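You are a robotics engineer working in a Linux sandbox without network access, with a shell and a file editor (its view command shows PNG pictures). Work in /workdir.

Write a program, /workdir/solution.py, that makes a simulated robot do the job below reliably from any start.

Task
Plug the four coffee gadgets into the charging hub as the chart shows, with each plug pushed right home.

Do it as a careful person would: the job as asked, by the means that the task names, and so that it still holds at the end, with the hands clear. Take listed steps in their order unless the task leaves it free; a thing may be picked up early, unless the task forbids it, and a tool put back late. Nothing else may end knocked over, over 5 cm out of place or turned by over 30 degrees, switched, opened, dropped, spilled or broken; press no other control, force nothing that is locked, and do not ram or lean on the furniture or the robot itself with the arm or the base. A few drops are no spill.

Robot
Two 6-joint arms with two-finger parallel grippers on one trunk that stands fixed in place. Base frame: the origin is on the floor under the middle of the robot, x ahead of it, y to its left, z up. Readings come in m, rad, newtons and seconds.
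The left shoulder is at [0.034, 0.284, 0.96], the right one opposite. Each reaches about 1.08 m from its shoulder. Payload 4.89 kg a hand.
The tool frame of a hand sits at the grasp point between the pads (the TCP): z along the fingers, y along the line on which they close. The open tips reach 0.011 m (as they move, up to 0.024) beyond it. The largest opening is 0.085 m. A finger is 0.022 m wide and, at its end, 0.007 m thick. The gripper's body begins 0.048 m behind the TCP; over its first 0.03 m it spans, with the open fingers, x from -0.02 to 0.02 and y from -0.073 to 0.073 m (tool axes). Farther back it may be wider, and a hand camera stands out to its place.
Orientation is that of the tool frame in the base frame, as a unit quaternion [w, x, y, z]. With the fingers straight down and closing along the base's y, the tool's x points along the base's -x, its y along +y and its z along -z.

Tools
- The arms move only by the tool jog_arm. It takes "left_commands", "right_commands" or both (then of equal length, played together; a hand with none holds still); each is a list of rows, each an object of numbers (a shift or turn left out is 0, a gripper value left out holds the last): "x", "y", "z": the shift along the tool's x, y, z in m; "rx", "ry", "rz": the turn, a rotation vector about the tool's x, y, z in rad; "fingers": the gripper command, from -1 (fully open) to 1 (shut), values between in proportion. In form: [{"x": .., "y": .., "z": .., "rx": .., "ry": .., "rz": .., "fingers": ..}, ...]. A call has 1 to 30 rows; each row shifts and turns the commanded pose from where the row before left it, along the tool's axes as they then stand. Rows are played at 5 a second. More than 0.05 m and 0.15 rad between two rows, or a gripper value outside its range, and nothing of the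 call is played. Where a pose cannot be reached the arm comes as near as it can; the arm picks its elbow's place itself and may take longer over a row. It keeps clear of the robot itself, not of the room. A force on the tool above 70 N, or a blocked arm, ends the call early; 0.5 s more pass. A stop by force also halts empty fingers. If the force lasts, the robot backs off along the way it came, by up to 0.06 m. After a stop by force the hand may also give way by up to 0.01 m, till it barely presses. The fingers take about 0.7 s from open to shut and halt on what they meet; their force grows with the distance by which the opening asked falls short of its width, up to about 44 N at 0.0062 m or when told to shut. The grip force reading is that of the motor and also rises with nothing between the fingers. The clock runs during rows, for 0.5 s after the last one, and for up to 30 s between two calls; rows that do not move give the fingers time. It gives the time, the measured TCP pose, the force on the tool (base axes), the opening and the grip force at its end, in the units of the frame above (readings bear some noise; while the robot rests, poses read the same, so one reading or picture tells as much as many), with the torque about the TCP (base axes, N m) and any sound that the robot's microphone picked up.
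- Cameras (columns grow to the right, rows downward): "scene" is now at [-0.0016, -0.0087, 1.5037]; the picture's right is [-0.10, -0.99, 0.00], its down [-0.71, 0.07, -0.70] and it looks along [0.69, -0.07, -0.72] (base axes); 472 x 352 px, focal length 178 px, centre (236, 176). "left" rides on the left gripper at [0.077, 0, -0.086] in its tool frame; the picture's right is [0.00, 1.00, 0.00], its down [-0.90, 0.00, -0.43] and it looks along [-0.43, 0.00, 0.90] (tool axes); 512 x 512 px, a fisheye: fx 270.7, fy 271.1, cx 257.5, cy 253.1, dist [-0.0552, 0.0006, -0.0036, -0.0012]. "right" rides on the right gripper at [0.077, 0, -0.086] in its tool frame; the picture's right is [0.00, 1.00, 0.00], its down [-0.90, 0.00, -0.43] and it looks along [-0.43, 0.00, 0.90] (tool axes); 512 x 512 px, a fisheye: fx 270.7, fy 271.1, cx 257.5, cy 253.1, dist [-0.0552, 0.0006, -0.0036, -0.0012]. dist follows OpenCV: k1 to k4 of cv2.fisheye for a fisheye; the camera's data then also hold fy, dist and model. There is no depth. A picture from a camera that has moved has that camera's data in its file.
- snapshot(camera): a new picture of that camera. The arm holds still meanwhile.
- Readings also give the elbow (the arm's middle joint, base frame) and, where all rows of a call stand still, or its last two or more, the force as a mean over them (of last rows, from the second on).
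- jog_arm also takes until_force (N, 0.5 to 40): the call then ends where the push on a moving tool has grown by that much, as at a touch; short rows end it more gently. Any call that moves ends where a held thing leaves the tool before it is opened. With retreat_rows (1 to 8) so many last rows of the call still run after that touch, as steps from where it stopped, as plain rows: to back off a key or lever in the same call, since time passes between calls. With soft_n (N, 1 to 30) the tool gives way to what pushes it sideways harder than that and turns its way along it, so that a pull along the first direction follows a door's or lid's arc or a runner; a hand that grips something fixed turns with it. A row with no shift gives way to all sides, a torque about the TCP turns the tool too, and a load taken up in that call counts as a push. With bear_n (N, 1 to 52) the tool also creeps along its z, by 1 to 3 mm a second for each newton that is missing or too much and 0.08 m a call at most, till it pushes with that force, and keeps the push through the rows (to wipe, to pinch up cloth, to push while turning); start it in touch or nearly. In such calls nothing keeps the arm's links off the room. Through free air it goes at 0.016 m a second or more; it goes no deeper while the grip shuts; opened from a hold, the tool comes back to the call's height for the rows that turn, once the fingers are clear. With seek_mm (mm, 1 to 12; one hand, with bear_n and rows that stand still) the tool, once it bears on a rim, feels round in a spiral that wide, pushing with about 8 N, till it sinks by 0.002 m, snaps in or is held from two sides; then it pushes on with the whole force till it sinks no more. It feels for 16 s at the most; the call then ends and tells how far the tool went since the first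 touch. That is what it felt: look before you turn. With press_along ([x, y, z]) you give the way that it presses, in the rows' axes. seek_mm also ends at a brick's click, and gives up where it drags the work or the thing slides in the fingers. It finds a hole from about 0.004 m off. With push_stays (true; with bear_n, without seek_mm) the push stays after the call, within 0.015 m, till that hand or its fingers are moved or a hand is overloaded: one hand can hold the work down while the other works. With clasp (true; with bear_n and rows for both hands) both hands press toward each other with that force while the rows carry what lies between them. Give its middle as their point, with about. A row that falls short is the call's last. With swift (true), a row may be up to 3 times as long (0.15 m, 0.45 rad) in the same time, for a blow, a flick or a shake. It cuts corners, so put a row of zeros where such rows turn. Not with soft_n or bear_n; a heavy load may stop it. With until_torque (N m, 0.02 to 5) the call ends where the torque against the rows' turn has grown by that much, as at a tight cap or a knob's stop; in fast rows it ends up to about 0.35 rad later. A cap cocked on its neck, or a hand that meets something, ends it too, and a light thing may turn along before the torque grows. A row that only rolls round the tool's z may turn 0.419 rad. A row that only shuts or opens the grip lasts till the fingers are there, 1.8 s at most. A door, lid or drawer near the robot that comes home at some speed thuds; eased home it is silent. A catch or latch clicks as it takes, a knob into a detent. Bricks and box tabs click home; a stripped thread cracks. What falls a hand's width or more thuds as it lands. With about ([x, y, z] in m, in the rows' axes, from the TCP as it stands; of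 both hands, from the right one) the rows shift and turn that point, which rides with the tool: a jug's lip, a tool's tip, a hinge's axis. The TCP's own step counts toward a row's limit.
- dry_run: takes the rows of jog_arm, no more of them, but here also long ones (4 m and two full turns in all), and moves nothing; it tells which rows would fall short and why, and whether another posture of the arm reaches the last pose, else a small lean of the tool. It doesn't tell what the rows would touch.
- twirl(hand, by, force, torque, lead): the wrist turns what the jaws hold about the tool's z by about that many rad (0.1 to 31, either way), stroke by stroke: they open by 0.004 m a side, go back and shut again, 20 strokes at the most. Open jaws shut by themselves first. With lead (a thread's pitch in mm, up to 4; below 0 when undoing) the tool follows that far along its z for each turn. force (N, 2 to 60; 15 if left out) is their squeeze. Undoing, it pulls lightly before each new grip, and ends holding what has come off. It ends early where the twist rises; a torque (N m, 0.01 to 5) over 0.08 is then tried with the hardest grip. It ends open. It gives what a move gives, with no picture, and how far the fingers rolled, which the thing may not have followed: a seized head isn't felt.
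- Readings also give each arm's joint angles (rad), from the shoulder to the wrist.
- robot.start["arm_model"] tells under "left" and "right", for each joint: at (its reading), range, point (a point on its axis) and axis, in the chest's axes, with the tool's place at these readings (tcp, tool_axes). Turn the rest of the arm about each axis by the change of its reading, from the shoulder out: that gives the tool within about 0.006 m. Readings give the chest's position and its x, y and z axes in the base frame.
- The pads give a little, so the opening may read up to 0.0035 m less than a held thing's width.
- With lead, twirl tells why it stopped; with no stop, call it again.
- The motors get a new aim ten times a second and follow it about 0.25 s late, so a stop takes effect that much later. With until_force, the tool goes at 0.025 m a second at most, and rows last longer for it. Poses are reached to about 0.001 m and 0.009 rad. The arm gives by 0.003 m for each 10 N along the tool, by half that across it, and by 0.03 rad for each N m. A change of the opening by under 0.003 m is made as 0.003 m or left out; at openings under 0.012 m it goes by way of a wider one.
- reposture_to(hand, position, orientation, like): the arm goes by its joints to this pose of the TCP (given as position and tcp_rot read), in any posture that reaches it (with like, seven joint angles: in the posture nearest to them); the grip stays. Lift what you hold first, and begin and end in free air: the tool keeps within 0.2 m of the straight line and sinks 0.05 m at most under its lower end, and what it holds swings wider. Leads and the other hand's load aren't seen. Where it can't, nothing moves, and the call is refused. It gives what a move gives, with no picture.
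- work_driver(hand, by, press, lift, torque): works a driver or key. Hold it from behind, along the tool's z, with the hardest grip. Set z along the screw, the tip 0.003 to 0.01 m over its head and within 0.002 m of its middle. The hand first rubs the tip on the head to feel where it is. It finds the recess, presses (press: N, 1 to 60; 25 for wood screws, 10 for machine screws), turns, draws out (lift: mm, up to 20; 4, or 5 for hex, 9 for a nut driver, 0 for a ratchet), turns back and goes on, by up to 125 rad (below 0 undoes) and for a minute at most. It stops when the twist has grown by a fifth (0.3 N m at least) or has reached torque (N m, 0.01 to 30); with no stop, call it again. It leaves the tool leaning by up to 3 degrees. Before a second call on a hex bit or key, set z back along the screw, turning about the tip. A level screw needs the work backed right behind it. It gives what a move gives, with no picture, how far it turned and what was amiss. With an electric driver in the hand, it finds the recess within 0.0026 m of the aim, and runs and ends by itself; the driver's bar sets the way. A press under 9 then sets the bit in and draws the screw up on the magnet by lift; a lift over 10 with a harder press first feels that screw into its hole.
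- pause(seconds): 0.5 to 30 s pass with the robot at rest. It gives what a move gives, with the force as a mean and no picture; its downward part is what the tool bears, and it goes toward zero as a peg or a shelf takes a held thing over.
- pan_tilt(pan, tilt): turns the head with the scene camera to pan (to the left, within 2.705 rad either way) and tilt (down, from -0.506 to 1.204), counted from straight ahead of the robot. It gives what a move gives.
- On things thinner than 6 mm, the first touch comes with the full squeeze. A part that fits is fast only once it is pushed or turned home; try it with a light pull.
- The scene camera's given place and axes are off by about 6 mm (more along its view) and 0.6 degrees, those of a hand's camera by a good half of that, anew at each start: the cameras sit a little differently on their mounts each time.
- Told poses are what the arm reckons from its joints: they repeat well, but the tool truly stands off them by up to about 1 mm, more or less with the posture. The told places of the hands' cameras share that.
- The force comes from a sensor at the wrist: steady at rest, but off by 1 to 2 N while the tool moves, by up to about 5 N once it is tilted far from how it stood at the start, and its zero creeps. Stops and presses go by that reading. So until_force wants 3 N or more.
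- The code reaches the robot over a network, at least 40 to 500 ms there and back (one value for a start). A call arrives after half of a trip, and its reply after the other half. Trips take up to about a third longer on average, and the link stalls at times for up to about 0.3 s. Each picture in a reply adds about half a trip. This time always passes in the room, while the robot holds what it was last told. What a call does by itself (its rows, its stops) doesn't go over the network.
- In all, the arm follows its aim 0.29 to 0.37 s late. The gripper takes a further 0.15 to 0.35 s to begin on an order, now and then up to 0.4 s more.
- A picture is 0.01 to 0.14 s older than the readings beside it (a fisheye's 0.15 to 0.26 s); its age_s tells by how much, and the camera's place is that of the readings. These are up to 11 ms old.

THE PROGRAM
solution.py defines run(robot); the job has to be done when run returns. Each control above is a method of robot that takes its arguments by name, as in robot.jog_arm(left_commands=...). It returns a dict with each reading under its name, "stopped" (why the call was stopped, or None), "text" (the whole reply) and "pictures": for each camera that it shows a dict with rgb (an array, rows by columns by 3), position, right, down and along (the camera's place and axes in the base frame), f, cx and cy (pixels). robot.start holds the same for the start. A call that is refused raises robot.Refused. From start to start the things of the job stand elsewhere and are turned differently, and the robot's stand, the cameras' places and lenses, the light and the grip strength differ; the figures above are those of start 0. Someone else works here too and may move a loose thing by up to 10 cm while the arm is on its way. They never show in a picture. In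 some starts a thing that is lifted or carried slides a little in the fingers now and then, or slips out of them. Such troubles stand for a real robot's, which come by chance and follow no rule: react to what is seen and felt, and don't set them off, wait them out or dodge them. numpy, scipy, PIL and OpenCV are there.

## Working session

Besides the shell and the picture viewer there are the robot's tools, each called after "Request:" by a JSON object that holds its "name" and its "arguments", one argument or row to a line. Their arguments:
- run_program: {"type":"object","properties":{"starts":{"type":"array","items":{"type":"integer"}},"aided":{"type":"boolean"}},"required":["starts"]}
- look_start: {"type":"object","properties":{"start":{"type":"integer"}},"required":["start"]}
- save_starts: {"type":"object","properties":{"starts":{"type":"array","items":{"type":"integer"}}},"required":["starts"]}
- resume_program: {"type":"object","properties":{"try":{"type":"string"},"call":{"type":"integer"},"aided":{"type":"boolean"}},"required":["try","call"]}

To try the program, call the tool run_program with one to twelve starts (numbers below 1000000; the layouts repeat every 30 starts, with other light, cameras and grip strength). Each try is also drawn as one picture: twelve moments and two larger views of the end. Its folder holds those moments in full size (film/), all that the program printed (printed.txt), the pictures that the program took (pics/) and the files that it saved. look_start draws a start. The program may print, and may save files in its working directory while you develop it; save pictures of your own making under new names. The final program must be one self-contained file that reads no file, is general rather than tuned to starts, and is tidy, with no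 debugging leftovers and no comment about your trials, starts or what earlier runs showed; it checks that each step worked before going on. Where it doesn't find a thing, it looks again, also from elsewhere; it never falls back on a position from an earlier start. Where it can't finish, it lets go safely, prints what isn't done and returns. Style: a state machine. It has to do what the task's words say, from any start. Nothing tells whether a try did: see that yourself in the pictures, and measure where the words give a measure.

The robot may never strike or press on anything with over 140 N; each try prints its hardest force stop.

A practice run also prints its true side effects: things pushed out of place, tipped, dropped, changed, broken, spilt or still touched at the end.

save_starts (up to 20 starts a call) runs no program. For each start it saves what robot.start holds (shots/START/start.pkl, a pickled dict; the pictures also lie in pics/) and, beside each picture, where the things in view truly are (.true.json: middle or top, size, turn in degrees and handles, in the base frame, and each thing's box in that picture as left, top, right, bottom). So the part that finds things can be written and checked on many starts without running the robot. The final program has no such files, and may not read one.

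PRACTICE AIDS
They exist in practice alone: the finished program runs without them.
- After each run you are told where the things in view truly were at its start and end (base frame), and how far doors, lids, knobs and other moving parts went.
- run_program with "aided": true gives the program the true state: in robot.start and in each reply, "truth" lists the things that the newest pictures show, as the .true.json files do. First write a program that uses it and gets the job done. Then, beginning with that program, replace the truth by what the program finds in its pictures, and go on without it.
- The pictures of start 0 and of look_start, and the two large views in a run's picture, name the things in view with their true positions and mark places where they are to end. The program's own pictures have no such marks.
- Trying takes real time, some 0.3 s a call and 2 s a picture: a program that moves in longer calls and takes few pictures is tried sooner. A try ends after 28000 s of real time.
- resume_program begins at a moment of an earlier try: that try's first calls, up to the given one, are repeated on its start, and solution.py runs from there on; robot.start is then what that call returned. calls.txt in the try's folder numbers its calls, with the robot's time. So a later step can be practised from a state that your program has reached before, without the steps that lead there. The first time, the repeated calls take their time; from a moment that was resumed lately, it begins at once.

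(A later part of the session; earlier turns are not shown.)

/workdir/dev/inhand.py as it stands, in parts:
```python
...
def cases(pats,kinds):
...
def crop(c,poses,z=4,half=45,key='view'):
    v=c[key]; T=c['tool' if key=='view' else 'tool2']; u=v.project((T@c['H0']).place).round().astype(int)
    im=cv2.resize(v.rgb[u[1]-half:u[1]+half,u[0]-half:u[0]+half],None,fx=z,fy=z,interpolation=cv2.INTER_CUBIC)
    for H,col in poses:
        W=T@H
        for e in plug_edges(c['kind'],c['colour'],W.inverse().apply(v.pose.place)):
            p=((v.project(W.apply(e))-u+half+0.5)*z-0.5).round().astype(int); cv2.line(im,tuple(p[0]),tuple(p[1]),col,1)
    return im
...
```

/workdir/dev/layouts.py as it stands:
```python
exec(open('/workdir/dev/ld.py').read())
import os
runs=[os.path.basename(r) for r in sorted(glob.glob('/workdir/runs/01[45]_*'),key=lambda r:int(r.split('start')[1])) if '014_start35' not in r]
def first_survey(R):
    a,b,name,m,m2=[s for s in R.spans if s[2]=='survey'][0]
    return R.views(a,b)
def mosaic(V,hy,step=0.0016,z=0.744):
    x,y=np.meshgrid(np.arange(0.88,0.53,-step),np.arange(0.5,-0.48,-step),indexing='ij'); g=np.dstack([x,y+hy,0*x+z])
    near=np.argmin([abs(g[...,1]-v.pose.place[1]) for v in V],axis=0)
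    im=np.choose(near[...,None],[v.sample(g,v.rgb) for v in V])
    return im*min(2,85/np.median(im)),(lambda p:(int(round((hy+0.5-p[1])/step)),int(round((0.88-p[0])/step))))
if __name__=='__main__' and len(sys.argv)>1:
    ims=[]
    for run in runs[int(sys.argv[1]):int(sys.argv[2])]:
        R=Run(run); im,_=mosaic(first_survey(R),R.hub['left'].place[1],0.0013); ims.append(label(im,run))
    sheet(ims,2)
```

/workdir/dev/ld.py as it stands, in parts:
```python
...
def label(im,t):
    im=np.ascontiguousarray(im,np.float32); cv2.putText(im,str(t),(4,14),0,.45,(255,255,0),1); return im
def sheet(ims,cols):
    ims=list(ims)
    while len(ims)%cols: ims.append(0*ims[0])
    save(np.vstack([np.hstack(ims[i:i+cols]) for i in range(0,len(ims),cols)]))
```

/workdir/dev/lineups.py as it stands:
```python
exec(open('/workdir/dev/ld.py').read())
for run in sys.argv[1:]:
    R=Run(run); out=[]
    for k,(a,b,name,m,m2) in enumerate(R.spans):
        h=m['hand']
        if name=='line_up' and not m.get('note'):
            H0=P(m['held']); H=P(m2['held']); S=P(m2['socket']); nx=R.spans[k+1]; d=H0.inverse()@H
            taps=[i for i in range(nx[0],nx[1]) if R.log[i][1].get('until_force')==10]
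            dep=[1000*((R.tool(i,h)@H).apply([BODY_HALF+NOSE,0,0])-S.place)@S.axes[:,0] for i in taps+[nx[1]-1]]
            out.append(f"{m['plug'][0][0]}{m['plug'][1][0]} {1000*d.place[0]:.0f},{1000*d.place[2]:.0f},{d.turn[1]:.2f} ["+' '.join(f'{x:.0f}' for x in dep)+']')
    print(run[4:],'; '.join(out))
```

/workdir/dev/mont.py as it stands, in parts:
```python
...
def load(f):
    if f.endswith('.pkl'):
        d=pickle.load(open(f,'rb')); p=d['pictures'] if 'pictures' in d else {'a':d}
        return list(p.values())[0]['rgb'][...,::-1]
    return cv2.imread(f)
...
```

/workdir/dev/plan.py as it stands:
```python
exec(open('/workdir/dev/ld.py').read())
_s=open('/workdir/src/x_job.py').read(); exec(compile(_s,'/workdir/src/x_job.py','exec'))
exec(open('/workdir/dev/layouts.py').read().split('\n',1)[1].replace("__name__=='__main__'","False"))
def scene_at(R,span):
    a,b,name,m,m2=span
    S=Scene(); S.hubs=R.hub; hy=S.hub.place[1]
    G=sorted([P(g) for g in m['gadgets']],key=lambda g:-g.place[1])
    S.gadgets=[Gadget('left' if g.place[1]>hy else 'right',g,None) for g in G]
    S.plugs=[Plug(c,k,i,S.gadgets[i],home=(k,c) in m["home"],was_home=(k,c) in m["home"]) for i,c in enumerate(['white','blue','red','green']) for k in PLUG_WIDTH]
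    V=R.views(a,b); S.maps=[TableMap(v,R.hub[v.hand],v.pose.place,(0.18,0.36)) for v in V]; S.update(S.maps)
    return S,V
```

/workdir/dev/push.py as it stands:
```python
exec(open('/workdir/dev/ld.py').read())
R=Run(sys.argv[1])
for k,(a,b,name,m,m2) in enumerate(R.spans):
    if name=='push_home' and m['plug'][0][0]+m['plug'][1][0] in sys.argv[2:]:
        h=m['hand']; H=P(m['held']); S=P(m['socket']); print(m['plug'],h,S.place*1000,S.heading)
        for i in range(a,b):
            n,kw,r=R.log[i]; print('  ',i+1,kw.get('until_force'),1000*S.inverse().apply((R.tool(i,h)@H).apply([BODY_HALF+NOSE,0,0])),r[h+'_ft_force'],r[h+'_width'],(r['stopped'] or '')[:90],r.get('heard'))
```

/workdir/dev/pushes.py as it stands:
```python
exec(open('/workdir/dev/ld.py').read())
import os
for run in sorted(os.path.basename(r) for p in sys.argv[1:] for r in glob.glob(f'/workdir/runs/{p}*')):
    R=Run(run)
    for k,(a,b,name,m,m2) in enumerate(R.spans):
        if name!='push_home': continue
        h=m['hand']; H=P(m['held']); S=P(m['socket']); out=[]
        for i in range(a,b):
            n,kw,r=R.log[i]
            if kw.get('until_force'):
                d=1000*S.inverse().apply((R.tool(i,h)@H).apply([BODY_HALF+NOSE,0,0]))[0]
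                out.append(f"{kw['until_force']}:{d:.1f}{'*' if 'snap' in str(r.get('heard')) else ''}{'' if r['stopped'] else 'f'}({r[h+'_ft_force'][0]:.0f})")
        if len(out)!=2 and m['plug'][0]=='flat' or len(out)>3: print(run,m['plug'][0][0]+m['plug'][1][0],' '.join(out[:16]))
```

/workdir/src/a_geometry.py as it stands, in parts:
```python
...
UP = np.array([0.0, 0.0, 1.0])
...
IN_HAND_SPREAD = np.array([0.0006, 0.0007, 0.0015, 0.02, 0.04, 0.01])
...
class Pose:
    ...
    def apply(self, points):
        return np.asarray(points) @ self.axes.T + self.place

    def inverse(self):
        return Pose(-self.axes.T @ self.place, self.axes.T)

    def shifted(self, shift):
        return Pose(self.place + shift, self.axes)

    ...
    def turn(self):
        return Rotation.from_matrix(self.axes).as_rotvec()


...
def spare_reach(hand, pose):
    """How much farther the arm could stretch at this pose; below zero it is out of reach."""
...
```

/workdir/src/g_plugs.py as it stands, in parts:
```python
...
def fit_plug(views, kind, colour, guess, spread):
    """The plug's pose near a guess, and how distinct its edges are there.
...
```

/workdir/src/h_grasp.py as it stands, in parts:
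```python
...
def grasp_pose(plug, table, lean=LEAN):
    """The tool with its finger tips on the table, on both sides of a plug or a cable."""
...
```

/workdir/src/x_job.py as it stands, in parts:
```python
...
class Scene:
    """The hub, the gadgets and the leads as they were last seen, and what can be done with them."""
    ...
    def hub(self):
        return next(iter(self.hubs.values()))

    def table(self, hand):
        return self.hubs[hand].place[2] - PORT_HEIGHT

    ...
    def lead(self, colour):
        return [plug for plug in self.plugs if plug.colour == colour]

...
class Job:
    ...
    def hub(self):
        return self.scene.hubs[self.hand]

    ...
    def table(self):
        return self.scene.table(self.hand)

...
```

View /workdir/tmp/m.png

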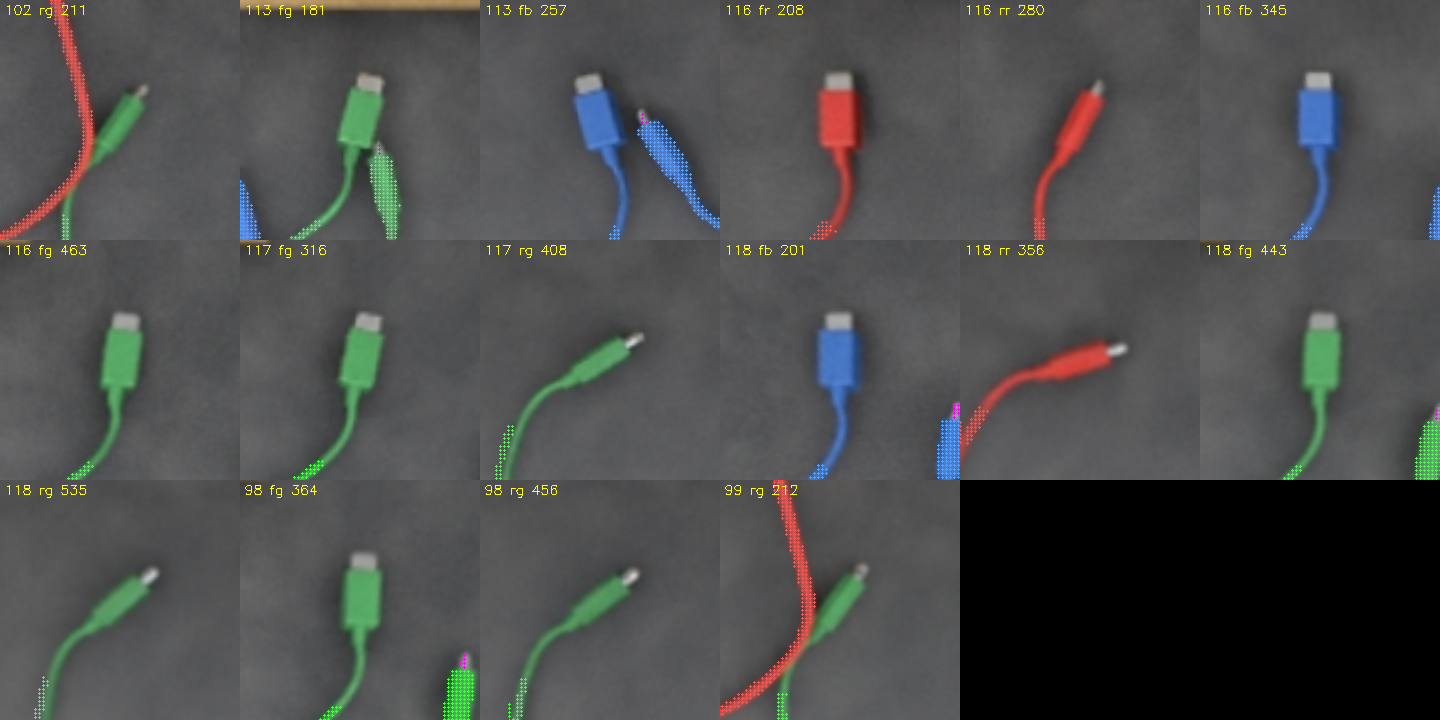

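```bash
cd /workdir && cat dev/landing.py | head -30; python dev/story.py 020_start99:0:10 020_start102:3:6 020_start113:0:8 020_start98:0:3
```

```text
exec(open('/workdir/dev/plan.py').read())
D=[]
for run in sys.argv[1:]:
    R=Run(run); hy=R.hub['left'].place[1]
    for k,(a,b,name,m,m2) in enumerate(R.spans):
        if name!='lay_out' or m.get('note'): continue
        nx=[s for s in R.spans[k:] if s[2] in('pick','catch')][:1]
        if not nx or nx[0][3]['plug'][1]!=m['plug'][1] or nx[0][3]['plug'][0]==m['plug'][0]: continue
        L=P(nx[0][3]['lies']); h=m['hand']; H=P(m['held']); T=R.tool(a-1,h); pts=[]
        for n,kw,r in R.log[a:b]:
            for row in kw.get(h+'_commands',[]):
                T=T@Pose(np.array([row[c] for c in 'xyz']),Rotation.from_rotvec([row['r'+c] for c in 'xyz']).as_matrix())
                Q=T@H; pit=angles_of(Q.axes)[1]; pts.append(Q.apply([-0.023,0,0])-CABLE_BEND*(1-math.sin(pit))*ahead(Q.heading))
        pts=np.array(pts); pts=pts[np.flatnonzero(pts[:,2]>0.74+LIFT_HEIGHT-0.004)[-1]:]
        s=np.r_[0,np.cumsum(np.linalg.norm(np.diff(pts[:,:2],axis=0),axis=1))]
        D.append((np.array([np.interp(np.arange(23)*LAID_LENGTH/22,s,pts[:,c]) for c in (0,1)]).T,L.place[:2],L.heading))
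C=np.array([d[0] for d in D]); L=np.array([d[1] for d in D]); A=np.array([d[2] for d in D]); print(len(D))
res=[]
for i in range(0,8):
    for j in range(i,16):
        for k in range(j,17):
            e=L-(C[:,i]+C[:,j]+C[:,k])/3; res.append((np.sqrt((e**2).sum(1).mean()),i,j,k,e.mean(0)*1000,e.std(0)*1000))
for r in sorted(res,key=lambda r:r[0])[:4]: print(r)
res=[]
for i in range(0,10):
    for j in range(i+1,20):
        e=L-(C[:,i]+C[:,j])/2; res.append((np.sqrt((e**2).sum(1).mean()),i,j,e.mean(0)*1000,e.std(0)*1000))
for r in sorted(res,key=lambda r:r[0])[:3]: print(r)
res=[]
for i in range(0,10):
```

View /workdir/tmp/m.png

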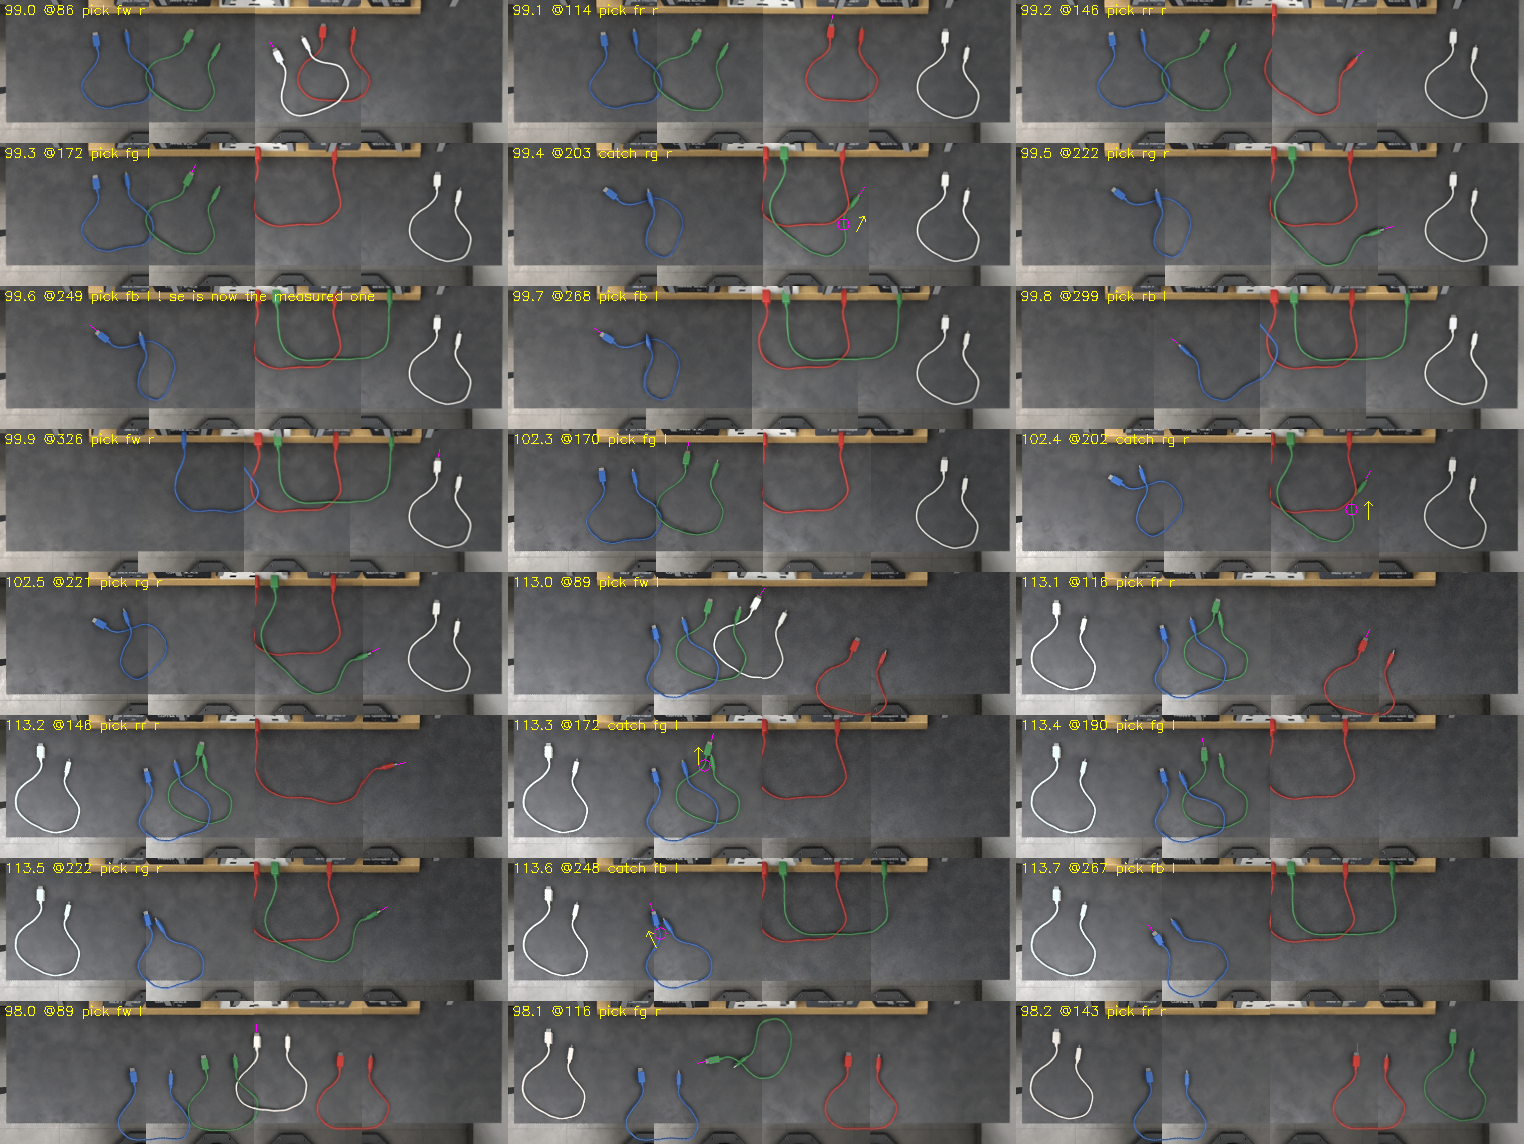

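```bash
cd /workdir && python - <<'EOF'
exec(open('/workdir/dev/plan.py').read())
for lay in [0,3,5,6,9,12,15,23,16,25,4,1]:
    S=Scene(); S.hubs,S.gadgets,S.plugs,S.litter,im=pickle.load(open(f'/workdir/tmp/lay{lay}.pkl','rb'))
    p=S.lead('green')[0]; g=grasp_pose(p.lies,S.table('right'))
    print(lay,'%.2f'%S.hub.place[1],p.lies.place,'%.2f'%p.lies.heading,'%.3f %.3f'%(spare_reach('right',g),spare_reach('right',g.shifted(0.1*UP))))
EOF
python dev/story.py 020_start110:2:7 020_start116:2:7 020_start118:6:12 020_start93:3:5 020_start98:5:11
```

```text
0 0.00 [0.82 0.17 0.75] -0.31 0.010 0.002
3 0.10 [0.77 0.25 0.75] -0.31 -0.008 -0.015
5 0.10 [0.81 0.3  0.75] 0.00 -0.050 -0.056
6 0.10 [0.77 0.29 0.75] 0.00 -0.017 -0.024
9 0.00 [0.8  0.17 0.75] -0.42 0.014 0.006
12 0.00 [0.82 0.2  0.75] -0.10 0.007 0.000
15 0.05 [0.81 0.25 0.75] 0.10 -0.010 -0.016
23 0.10 [0.81 0.24 0.75] -0.21 -0.021 -0.028
16 -0.10 [0.82 0.1  0.75] 0.10 0.089 0.082
25 -0.10 [0.79 0.07 0.75] 0.10 0.129 0.122
4 0.05 [0.74 0.22 0.75] 0.31 0.072 0.065
1 -0.00 [0.8  0.16 0.75] 0.00 0.056 0.049
```

View /workdir/tmp/m.png

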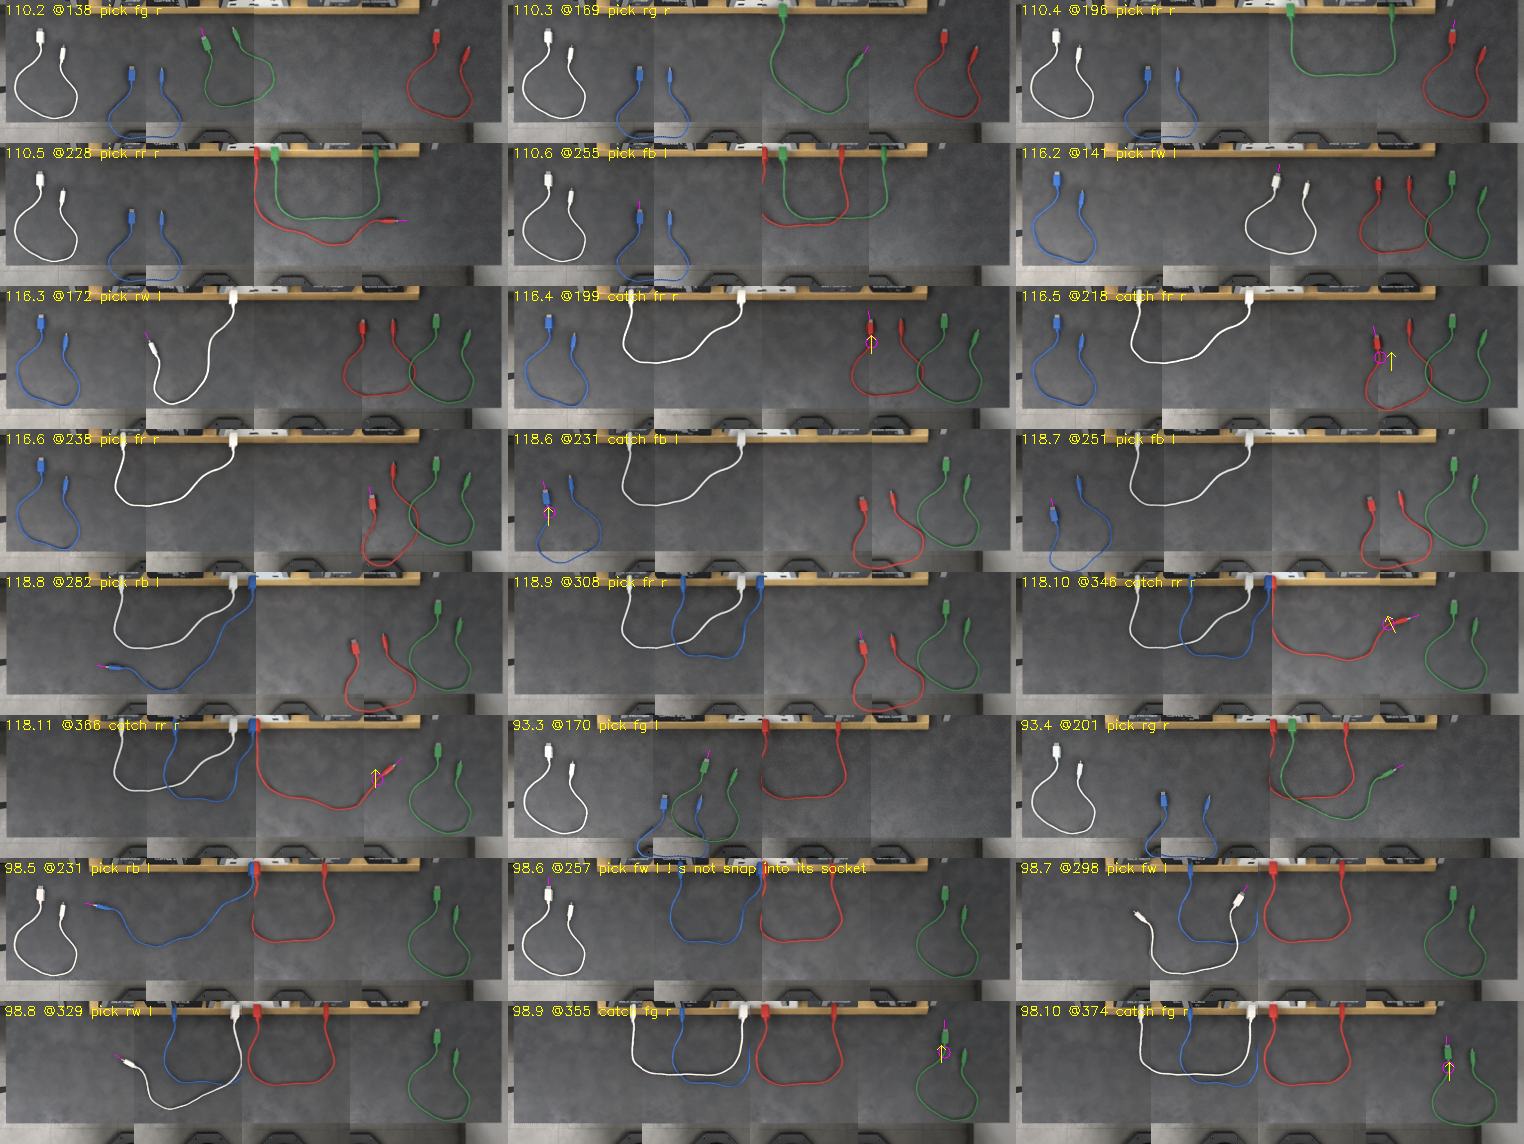

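```bash
cd /workdir && python dev/pushes.py 019 020; python dev/lineups.py $(cd runs; ls -d 020_*) | cut -c1-330; python dev/push.py 020_start98 fw | head -12; python - <<'EOF'
exec(open('/workdir/dev/inhand.py').read().split("if __name__")[0])
C=list(cases(['020_start98'],['fw']))
sheet([crop(c,[],4) for c in C]+[crop(c,[],4,key='near') for c in C]+[crop(c,[(c['H0'],(0,255,0)),(c['H'],(255,0,0))],4) for c in C]+[crop(c,[(c['H'],(255,0,0))],4,key='near') for c in C],4)
EOF
```

```text
020_start118 fr 10:0.6(-1) 22:0.7(-2) 10:0.6(-0) 22:0.6(-2) 10:4.0(3) 22:6.2(1) 32:15.2*(-4)
020_start92 fw 10:4.1(-1) 22:7.7(5) 32:12.8*(-3)
020_start98 fw 10:4.6(0) 22:4.6(-1) 10:2.3(0) 22:2.2(-1) 10:4.8(0) 22:4.7(0) 32:11.1(-1)
start102 fr 0,-0,-0.02 [4 10]; rr 0,0,0.00 [5 10]; fg -0,-0,-0.03 [5 11]; rg 0,-0,-0.00 [6 11]; fb 0,0,-0.04 [4 9]; rb 0,-0,-0.04 [5 10]; fw 0,1,-0.00 [3 9]; rw -0,0,-0.00 [5 10]
start107 fr 0,0,-0.01 [3 9]; rr 0,-1,-0.01 [5 12]; fg 0,-0,-0.11 [5 10]; rg -0,-0,-0.03 [6 14]; fb 0,1,-0.00 [4 9]; rb 0,1,-0.01 [5 12]; fw 0,0,-0.02 [5 10]; rw 0,1,0.01 [5 11]
start110 fg 0,0,-0.08 [4 10]; rg -0,0,-0.01 [7 16]; fr 0,0,0.02 [1 10]; rr 0,0,-0.00 [5 12]; fb 0,0,-0.00 [4 9]; rb -0,-0,-0.04 [6 16]; fw 0,0,-0.04 [5 11]; rw 0,0,-0.01 [5 12]
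start111 fr 0,1,0.02 [4 9]; rr 0,1,0.01 [5 10]; fg 0,0,0.00 [4 9]; rg 0,1,-0.00 [4 9]; fb 0,-0,0.01 [4 10]; rb 0,-1,0.00 [5 10]; fw 0,1,0.02 [4 10]; rw 0,0,-0.00 [4 9]
start113 fr 0,-0,-0.00 [4 10]; rr -0,-1,-0.03 [7 17]; fg 0,1,0.03 [4 10]; rg -0,-0,-0.01 [6 14]; fb 0,-1,-0.01 [4 9]; rb 0,1,0.01 [5 11]; fw 0,-0,-0.01 [5 12]; rw 0,1,-0.01 [4 11]
start116 fw 0,1,-0.01 [5 10]; rw 0,1,0.02 [5 10]; fr -0,-1,-0.07 [3 9]; rr 0,-0,-0.00 [4 11]; fb 0,0,-0.00 [4 9]; rb -0,-1,-0.05 [4 10]; fg 0,-0,-0.02 [3 9]; rg 0,1,0.03 [5 10]
start117 fr 0,1,0.02 [4 10]; rr 0,-1,-0.00 [6 11]; fb 0,-0,0.04 [3 9]; rb 0,0,-0.04 [6 15]; fw 0,1,0.01 [4 9]; rw 0,0,-0.02 [5 14]; fg 0,0,-0.01 [4 9]; rg 0,-1,0.00 [5 11]
start118 fw -0,-1,-0.03 [4 10]; rw -0,0,-0.07 [5 12]; fb 0,-0,-0.01 [4 9]; rb 0,-0,-0.00 [6 12]; fr -0,-2,-0.15 [1 1 4 15]; rr 0,0,0.03 [5 10]; fg -0,-1,-0.06 [4 9]; rg 0,-1,-0.00 [5 11]
start92 fb 0,-0,-0.01 [5 10]; rb 0,0,-0.03 [4 9]; fr 0,0,-0.01 [4 10]; rr 0,-0,-0.01 [4 10]; fg 0,0,-0.01 [5 10]; rg 0,-0,-0.01 [5 10]; fw -0,-0,-0.10 [4 13]; rw 0,1,0.01 [3 9]
start93 fr 0,0,-0.09 [4 9]; rr 0,-0,-0.01 [5 12]; fg 0,0,0.00 [5 9]; rg 0,0,-0.01 [6 15]; fb 0,-0,-0.04 [4 9]; rb 0,0,-0.02 [5 12]; fw 0,0,-0.04 [5 10]; rw 1,1,0.02 [6 12]
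start98 fr 0,0,-0.06 [4 9]; rr 0,-0,-0.00 [5 10]; fb 0,1,0.02 [4 10]; rb 0,-0,-0.01 [6 14]; fw 1,2,0.02 [5 2 5 11]; fw 0,1,0.01 [5 10]; rw -0,-1,-0.07 [4 9]; fg 0,-0,0.00 [4 9]; rg 0,-0,-0.01 [4 9]
start99 fr 0,1,0.03 [5 10]; rr -0,-1,-0.01 [5 12]; fg 0,0,-0.05 [5 10]; rg 0,-1,-0.02 [6 12]; fb 0,1,-0.01 [4 9]; rb 0,-1,-0.04 [4 10]; fw -0,-1,-0.11 [5 10]; rw 0,0,-0.00 [4 10]
('flat', 'white') left [864.05  65.22 785.28] -0.0017765588099350408
   284 None [-4.32 -0.38 -0.69] [1.2, -0.8, -1.1] 0.0168  None
   285 10 [ 4.58  0.18 -1.76] [0.1, 0.1, -4.1] 0.0168 stopped in row 14 (left hand): the force on the tool changed by as much as was asked; the  None
   286 22 [ 4.63  0.21 -1.74] [-0.9, -0.4, -2.8] 0.0168 stopped in row 10 (left hand): the force on the tool changed by as much as was asked; the  None
   287 None [-3.57  0.24  1.63] [1.8, -0.8, -0.4] 0.0168  None
   288 10 [2.26 0.08 1.49] [0.4, -0.7, -1.4] 0.0168 stopped in row 12 (left hand): the force on the tool changed by as much as was asked; the  None
   289 22 [2.23 0.09 1.46] [-0.9, -0.9, -1.3] 0.0168 stopped in row 10 (left hand): the force on the tool changed by as much as was asked; the  None
   290 None [-3.71  0.18 -0.84] [1.8, -1.0, -1.1] 0.0168  None
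   291 10 [ 4.76  0.08 -1.62] [0.2, -0.8, -3.4] 0.0168 stopped in row 13 (left hand): the force on the tool changed by as much as was asked; the  None
   292 22 [ 4.74  0.09 -1.63] [0.2, -0.5, -3.3] 0.0168 stopped in row 10 (left hand): the force on the tool changed by as much as was asked; the  None
   293 32 [11.11  0.36 -2.26] [-1.2, 0.2, 0.9] 0.0168 stopped in row 18 (left hand): the force on the tool changed by as much as was asked; the  None
('flat', 'white') left [864.06  65.51 785.23] -0.0017765588099350408
```

View /workdir/tmp/m.png

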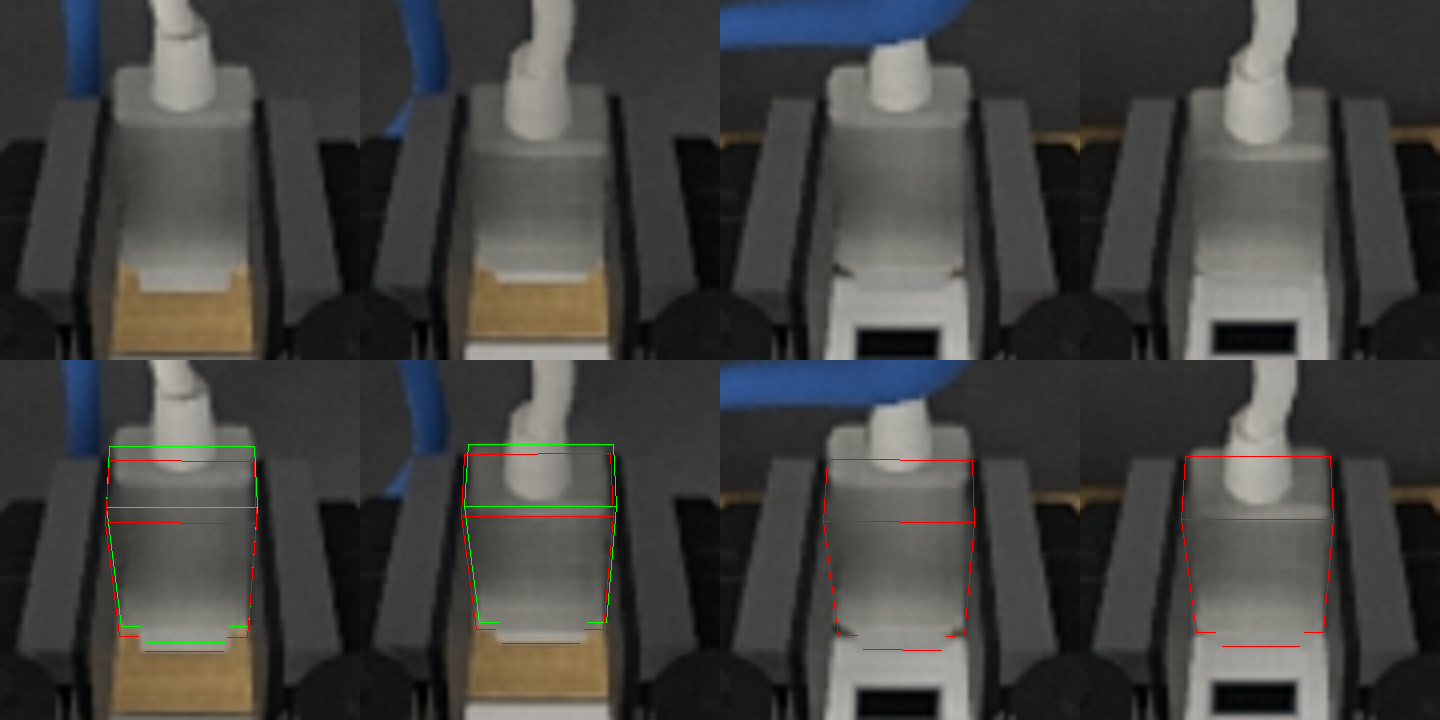

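```bash
cd /workdir && cat > dev/inhand3.py <<'EOF'
exec(open('/workdir/dev/inhand.py').read().split("if __name__")[0])
if not os.path.exists('/workdir/tmp/all.pkl'):
    C=[]
    for c in cases(['017','018','019','020'],[a+b for a in 'fr' for b in 'wrgb']):
        c.pop('near'); v=c['view']; v.grey=None; v.truth=None; v.rgb=v.rgb.astype(np.float16); C.append(c)
    pickle.dump(C,open('/workdir/tmp/all.pkl','wb'))
C=pickle.load(open('/workdir/tmp/all.pkl','rb')); ims=[]; SP=np.array(eval(sys.argv[1])); D=[]
tip=lambda A,B: np.r_[1000*A.inverse().apply(B.apply([0.023,0,0]))-[23,0,0],(A.inverse()@B).turn[1]]
for c in C:
    c['view'].rgb=c['view'].rgb.astype(np.float32)
    F=[fit_plug([c['view']],c['kind'],c['colour'],c['tool']@c['H0'],s) for s in (IN_HAND_SPREAD,SP)]; H=[c['tool'].inverse()@f[0] for f in F]
    d=tip(*H); D.append(d)
    if abs(d[2])>0.9 or abs(d[3])>0.05:
        print(c['run'],c['kind'],c['colour'],c['taps'],c['ok'],tip(c['H0'],H[0]),tip(c['H0'],H[1]),'%.2f %.2f'%(F[0][1],F[1][1]))
        ims.append(label(crop(c,[(H[0],(0,255,255)),(H[1],(255,255,0))],3,36),c['run'][9:]+' %d'%c['taps']))
    c['view']=None
print(len(C),np.std(D,axis=0)); sheet(ims,7)
EOF
time python dev/inhand3.py "[0.001,0.0007,0.0015,0.02,0.08,0.01]"
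```

```text
017_start9 round white 1 True [ 0.01 -0.05  0.23 -0.  ] [-0.31 -0.11  1.29 -0.09] 1.48 1.53
018_start61 flat red 2 True [ 0.19  0.48  0.92 -0.02] [ 0.46  0.41  1.51 -0.08] 1.17 1.19
018_start61 round red 1 True [ 0.06  0.73  0.28 -0.01] [-0.07  0.77  1.1  -0.08] 1.20 1.22
018_start61 round blue 1 True [ 0.16 -0.47  1.1  -0.02] [ 0.03 -0.57  2.13 -0.1 ] 1.20 1.23
018_start68 round white 1 True [ 0.17 -0.75  0.03  0.02] [-0.22 -0.77  1.09 -0.06] 1.82 1.84
018_start72 round blue 1 True [-0.26 -0.08  0.69 -0.07] [-0.45 -0.05  1.91 -0.13] 0.83 0.89
018_start73 round white 1 True [ 0.07 -0.59  0.82 -0.  ] [ 0.47 -0.54  2.05 -0.1 ] 1.59 1.61
018_start83 flat blue 11 False [ 0.29 -0.96  1.31  0.02] [-0.27 -0.83 -1.93  0.1 ] 0.68 0.68
018_start83 flat white 1 True [ 0.28 -0.43  0.61  0.02] [ 0.71 -0.41  0.43 -0.03] 1.56 1.56
020_start102 round red 1 True [0.1  0.18 0.2  0.  ] [ 0.07  0.11  1.01 -0.07] 1.13 1.14
020_start116 round white 1 True [ 0.3  -0.31  0.19  0.02] [-0.23 -0.34  1.22 -0.07] 1.86 1.86
020_start116 flat blue 1 True [ 0.25 -0.4   0.27 -0.  ] [ 0.27 -0.32 -0.49  0.05] 0.89 0.92
020_start118 flat red 3 True [-0.73 -0.58  0.88 -0.15] [-1.01 -0.53  2.01 -0.18] 1.47 1.51
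020_start92 round green 1 True [ 0.02 -0.09 -0.24 -0.01] [-0.14 -0.05  0.75 -0.07] 0.80 0.81
020_start98 flat white 3 False [ 0.55 -0.17  1.16  0.02] [-1.01 -0.26  2.36 -0.14] 1.40 1.59
260 [0.22 0.04 0.36 0.02]
real	0m48.495s
user	0m46.570s
sys	0m1.986s
```

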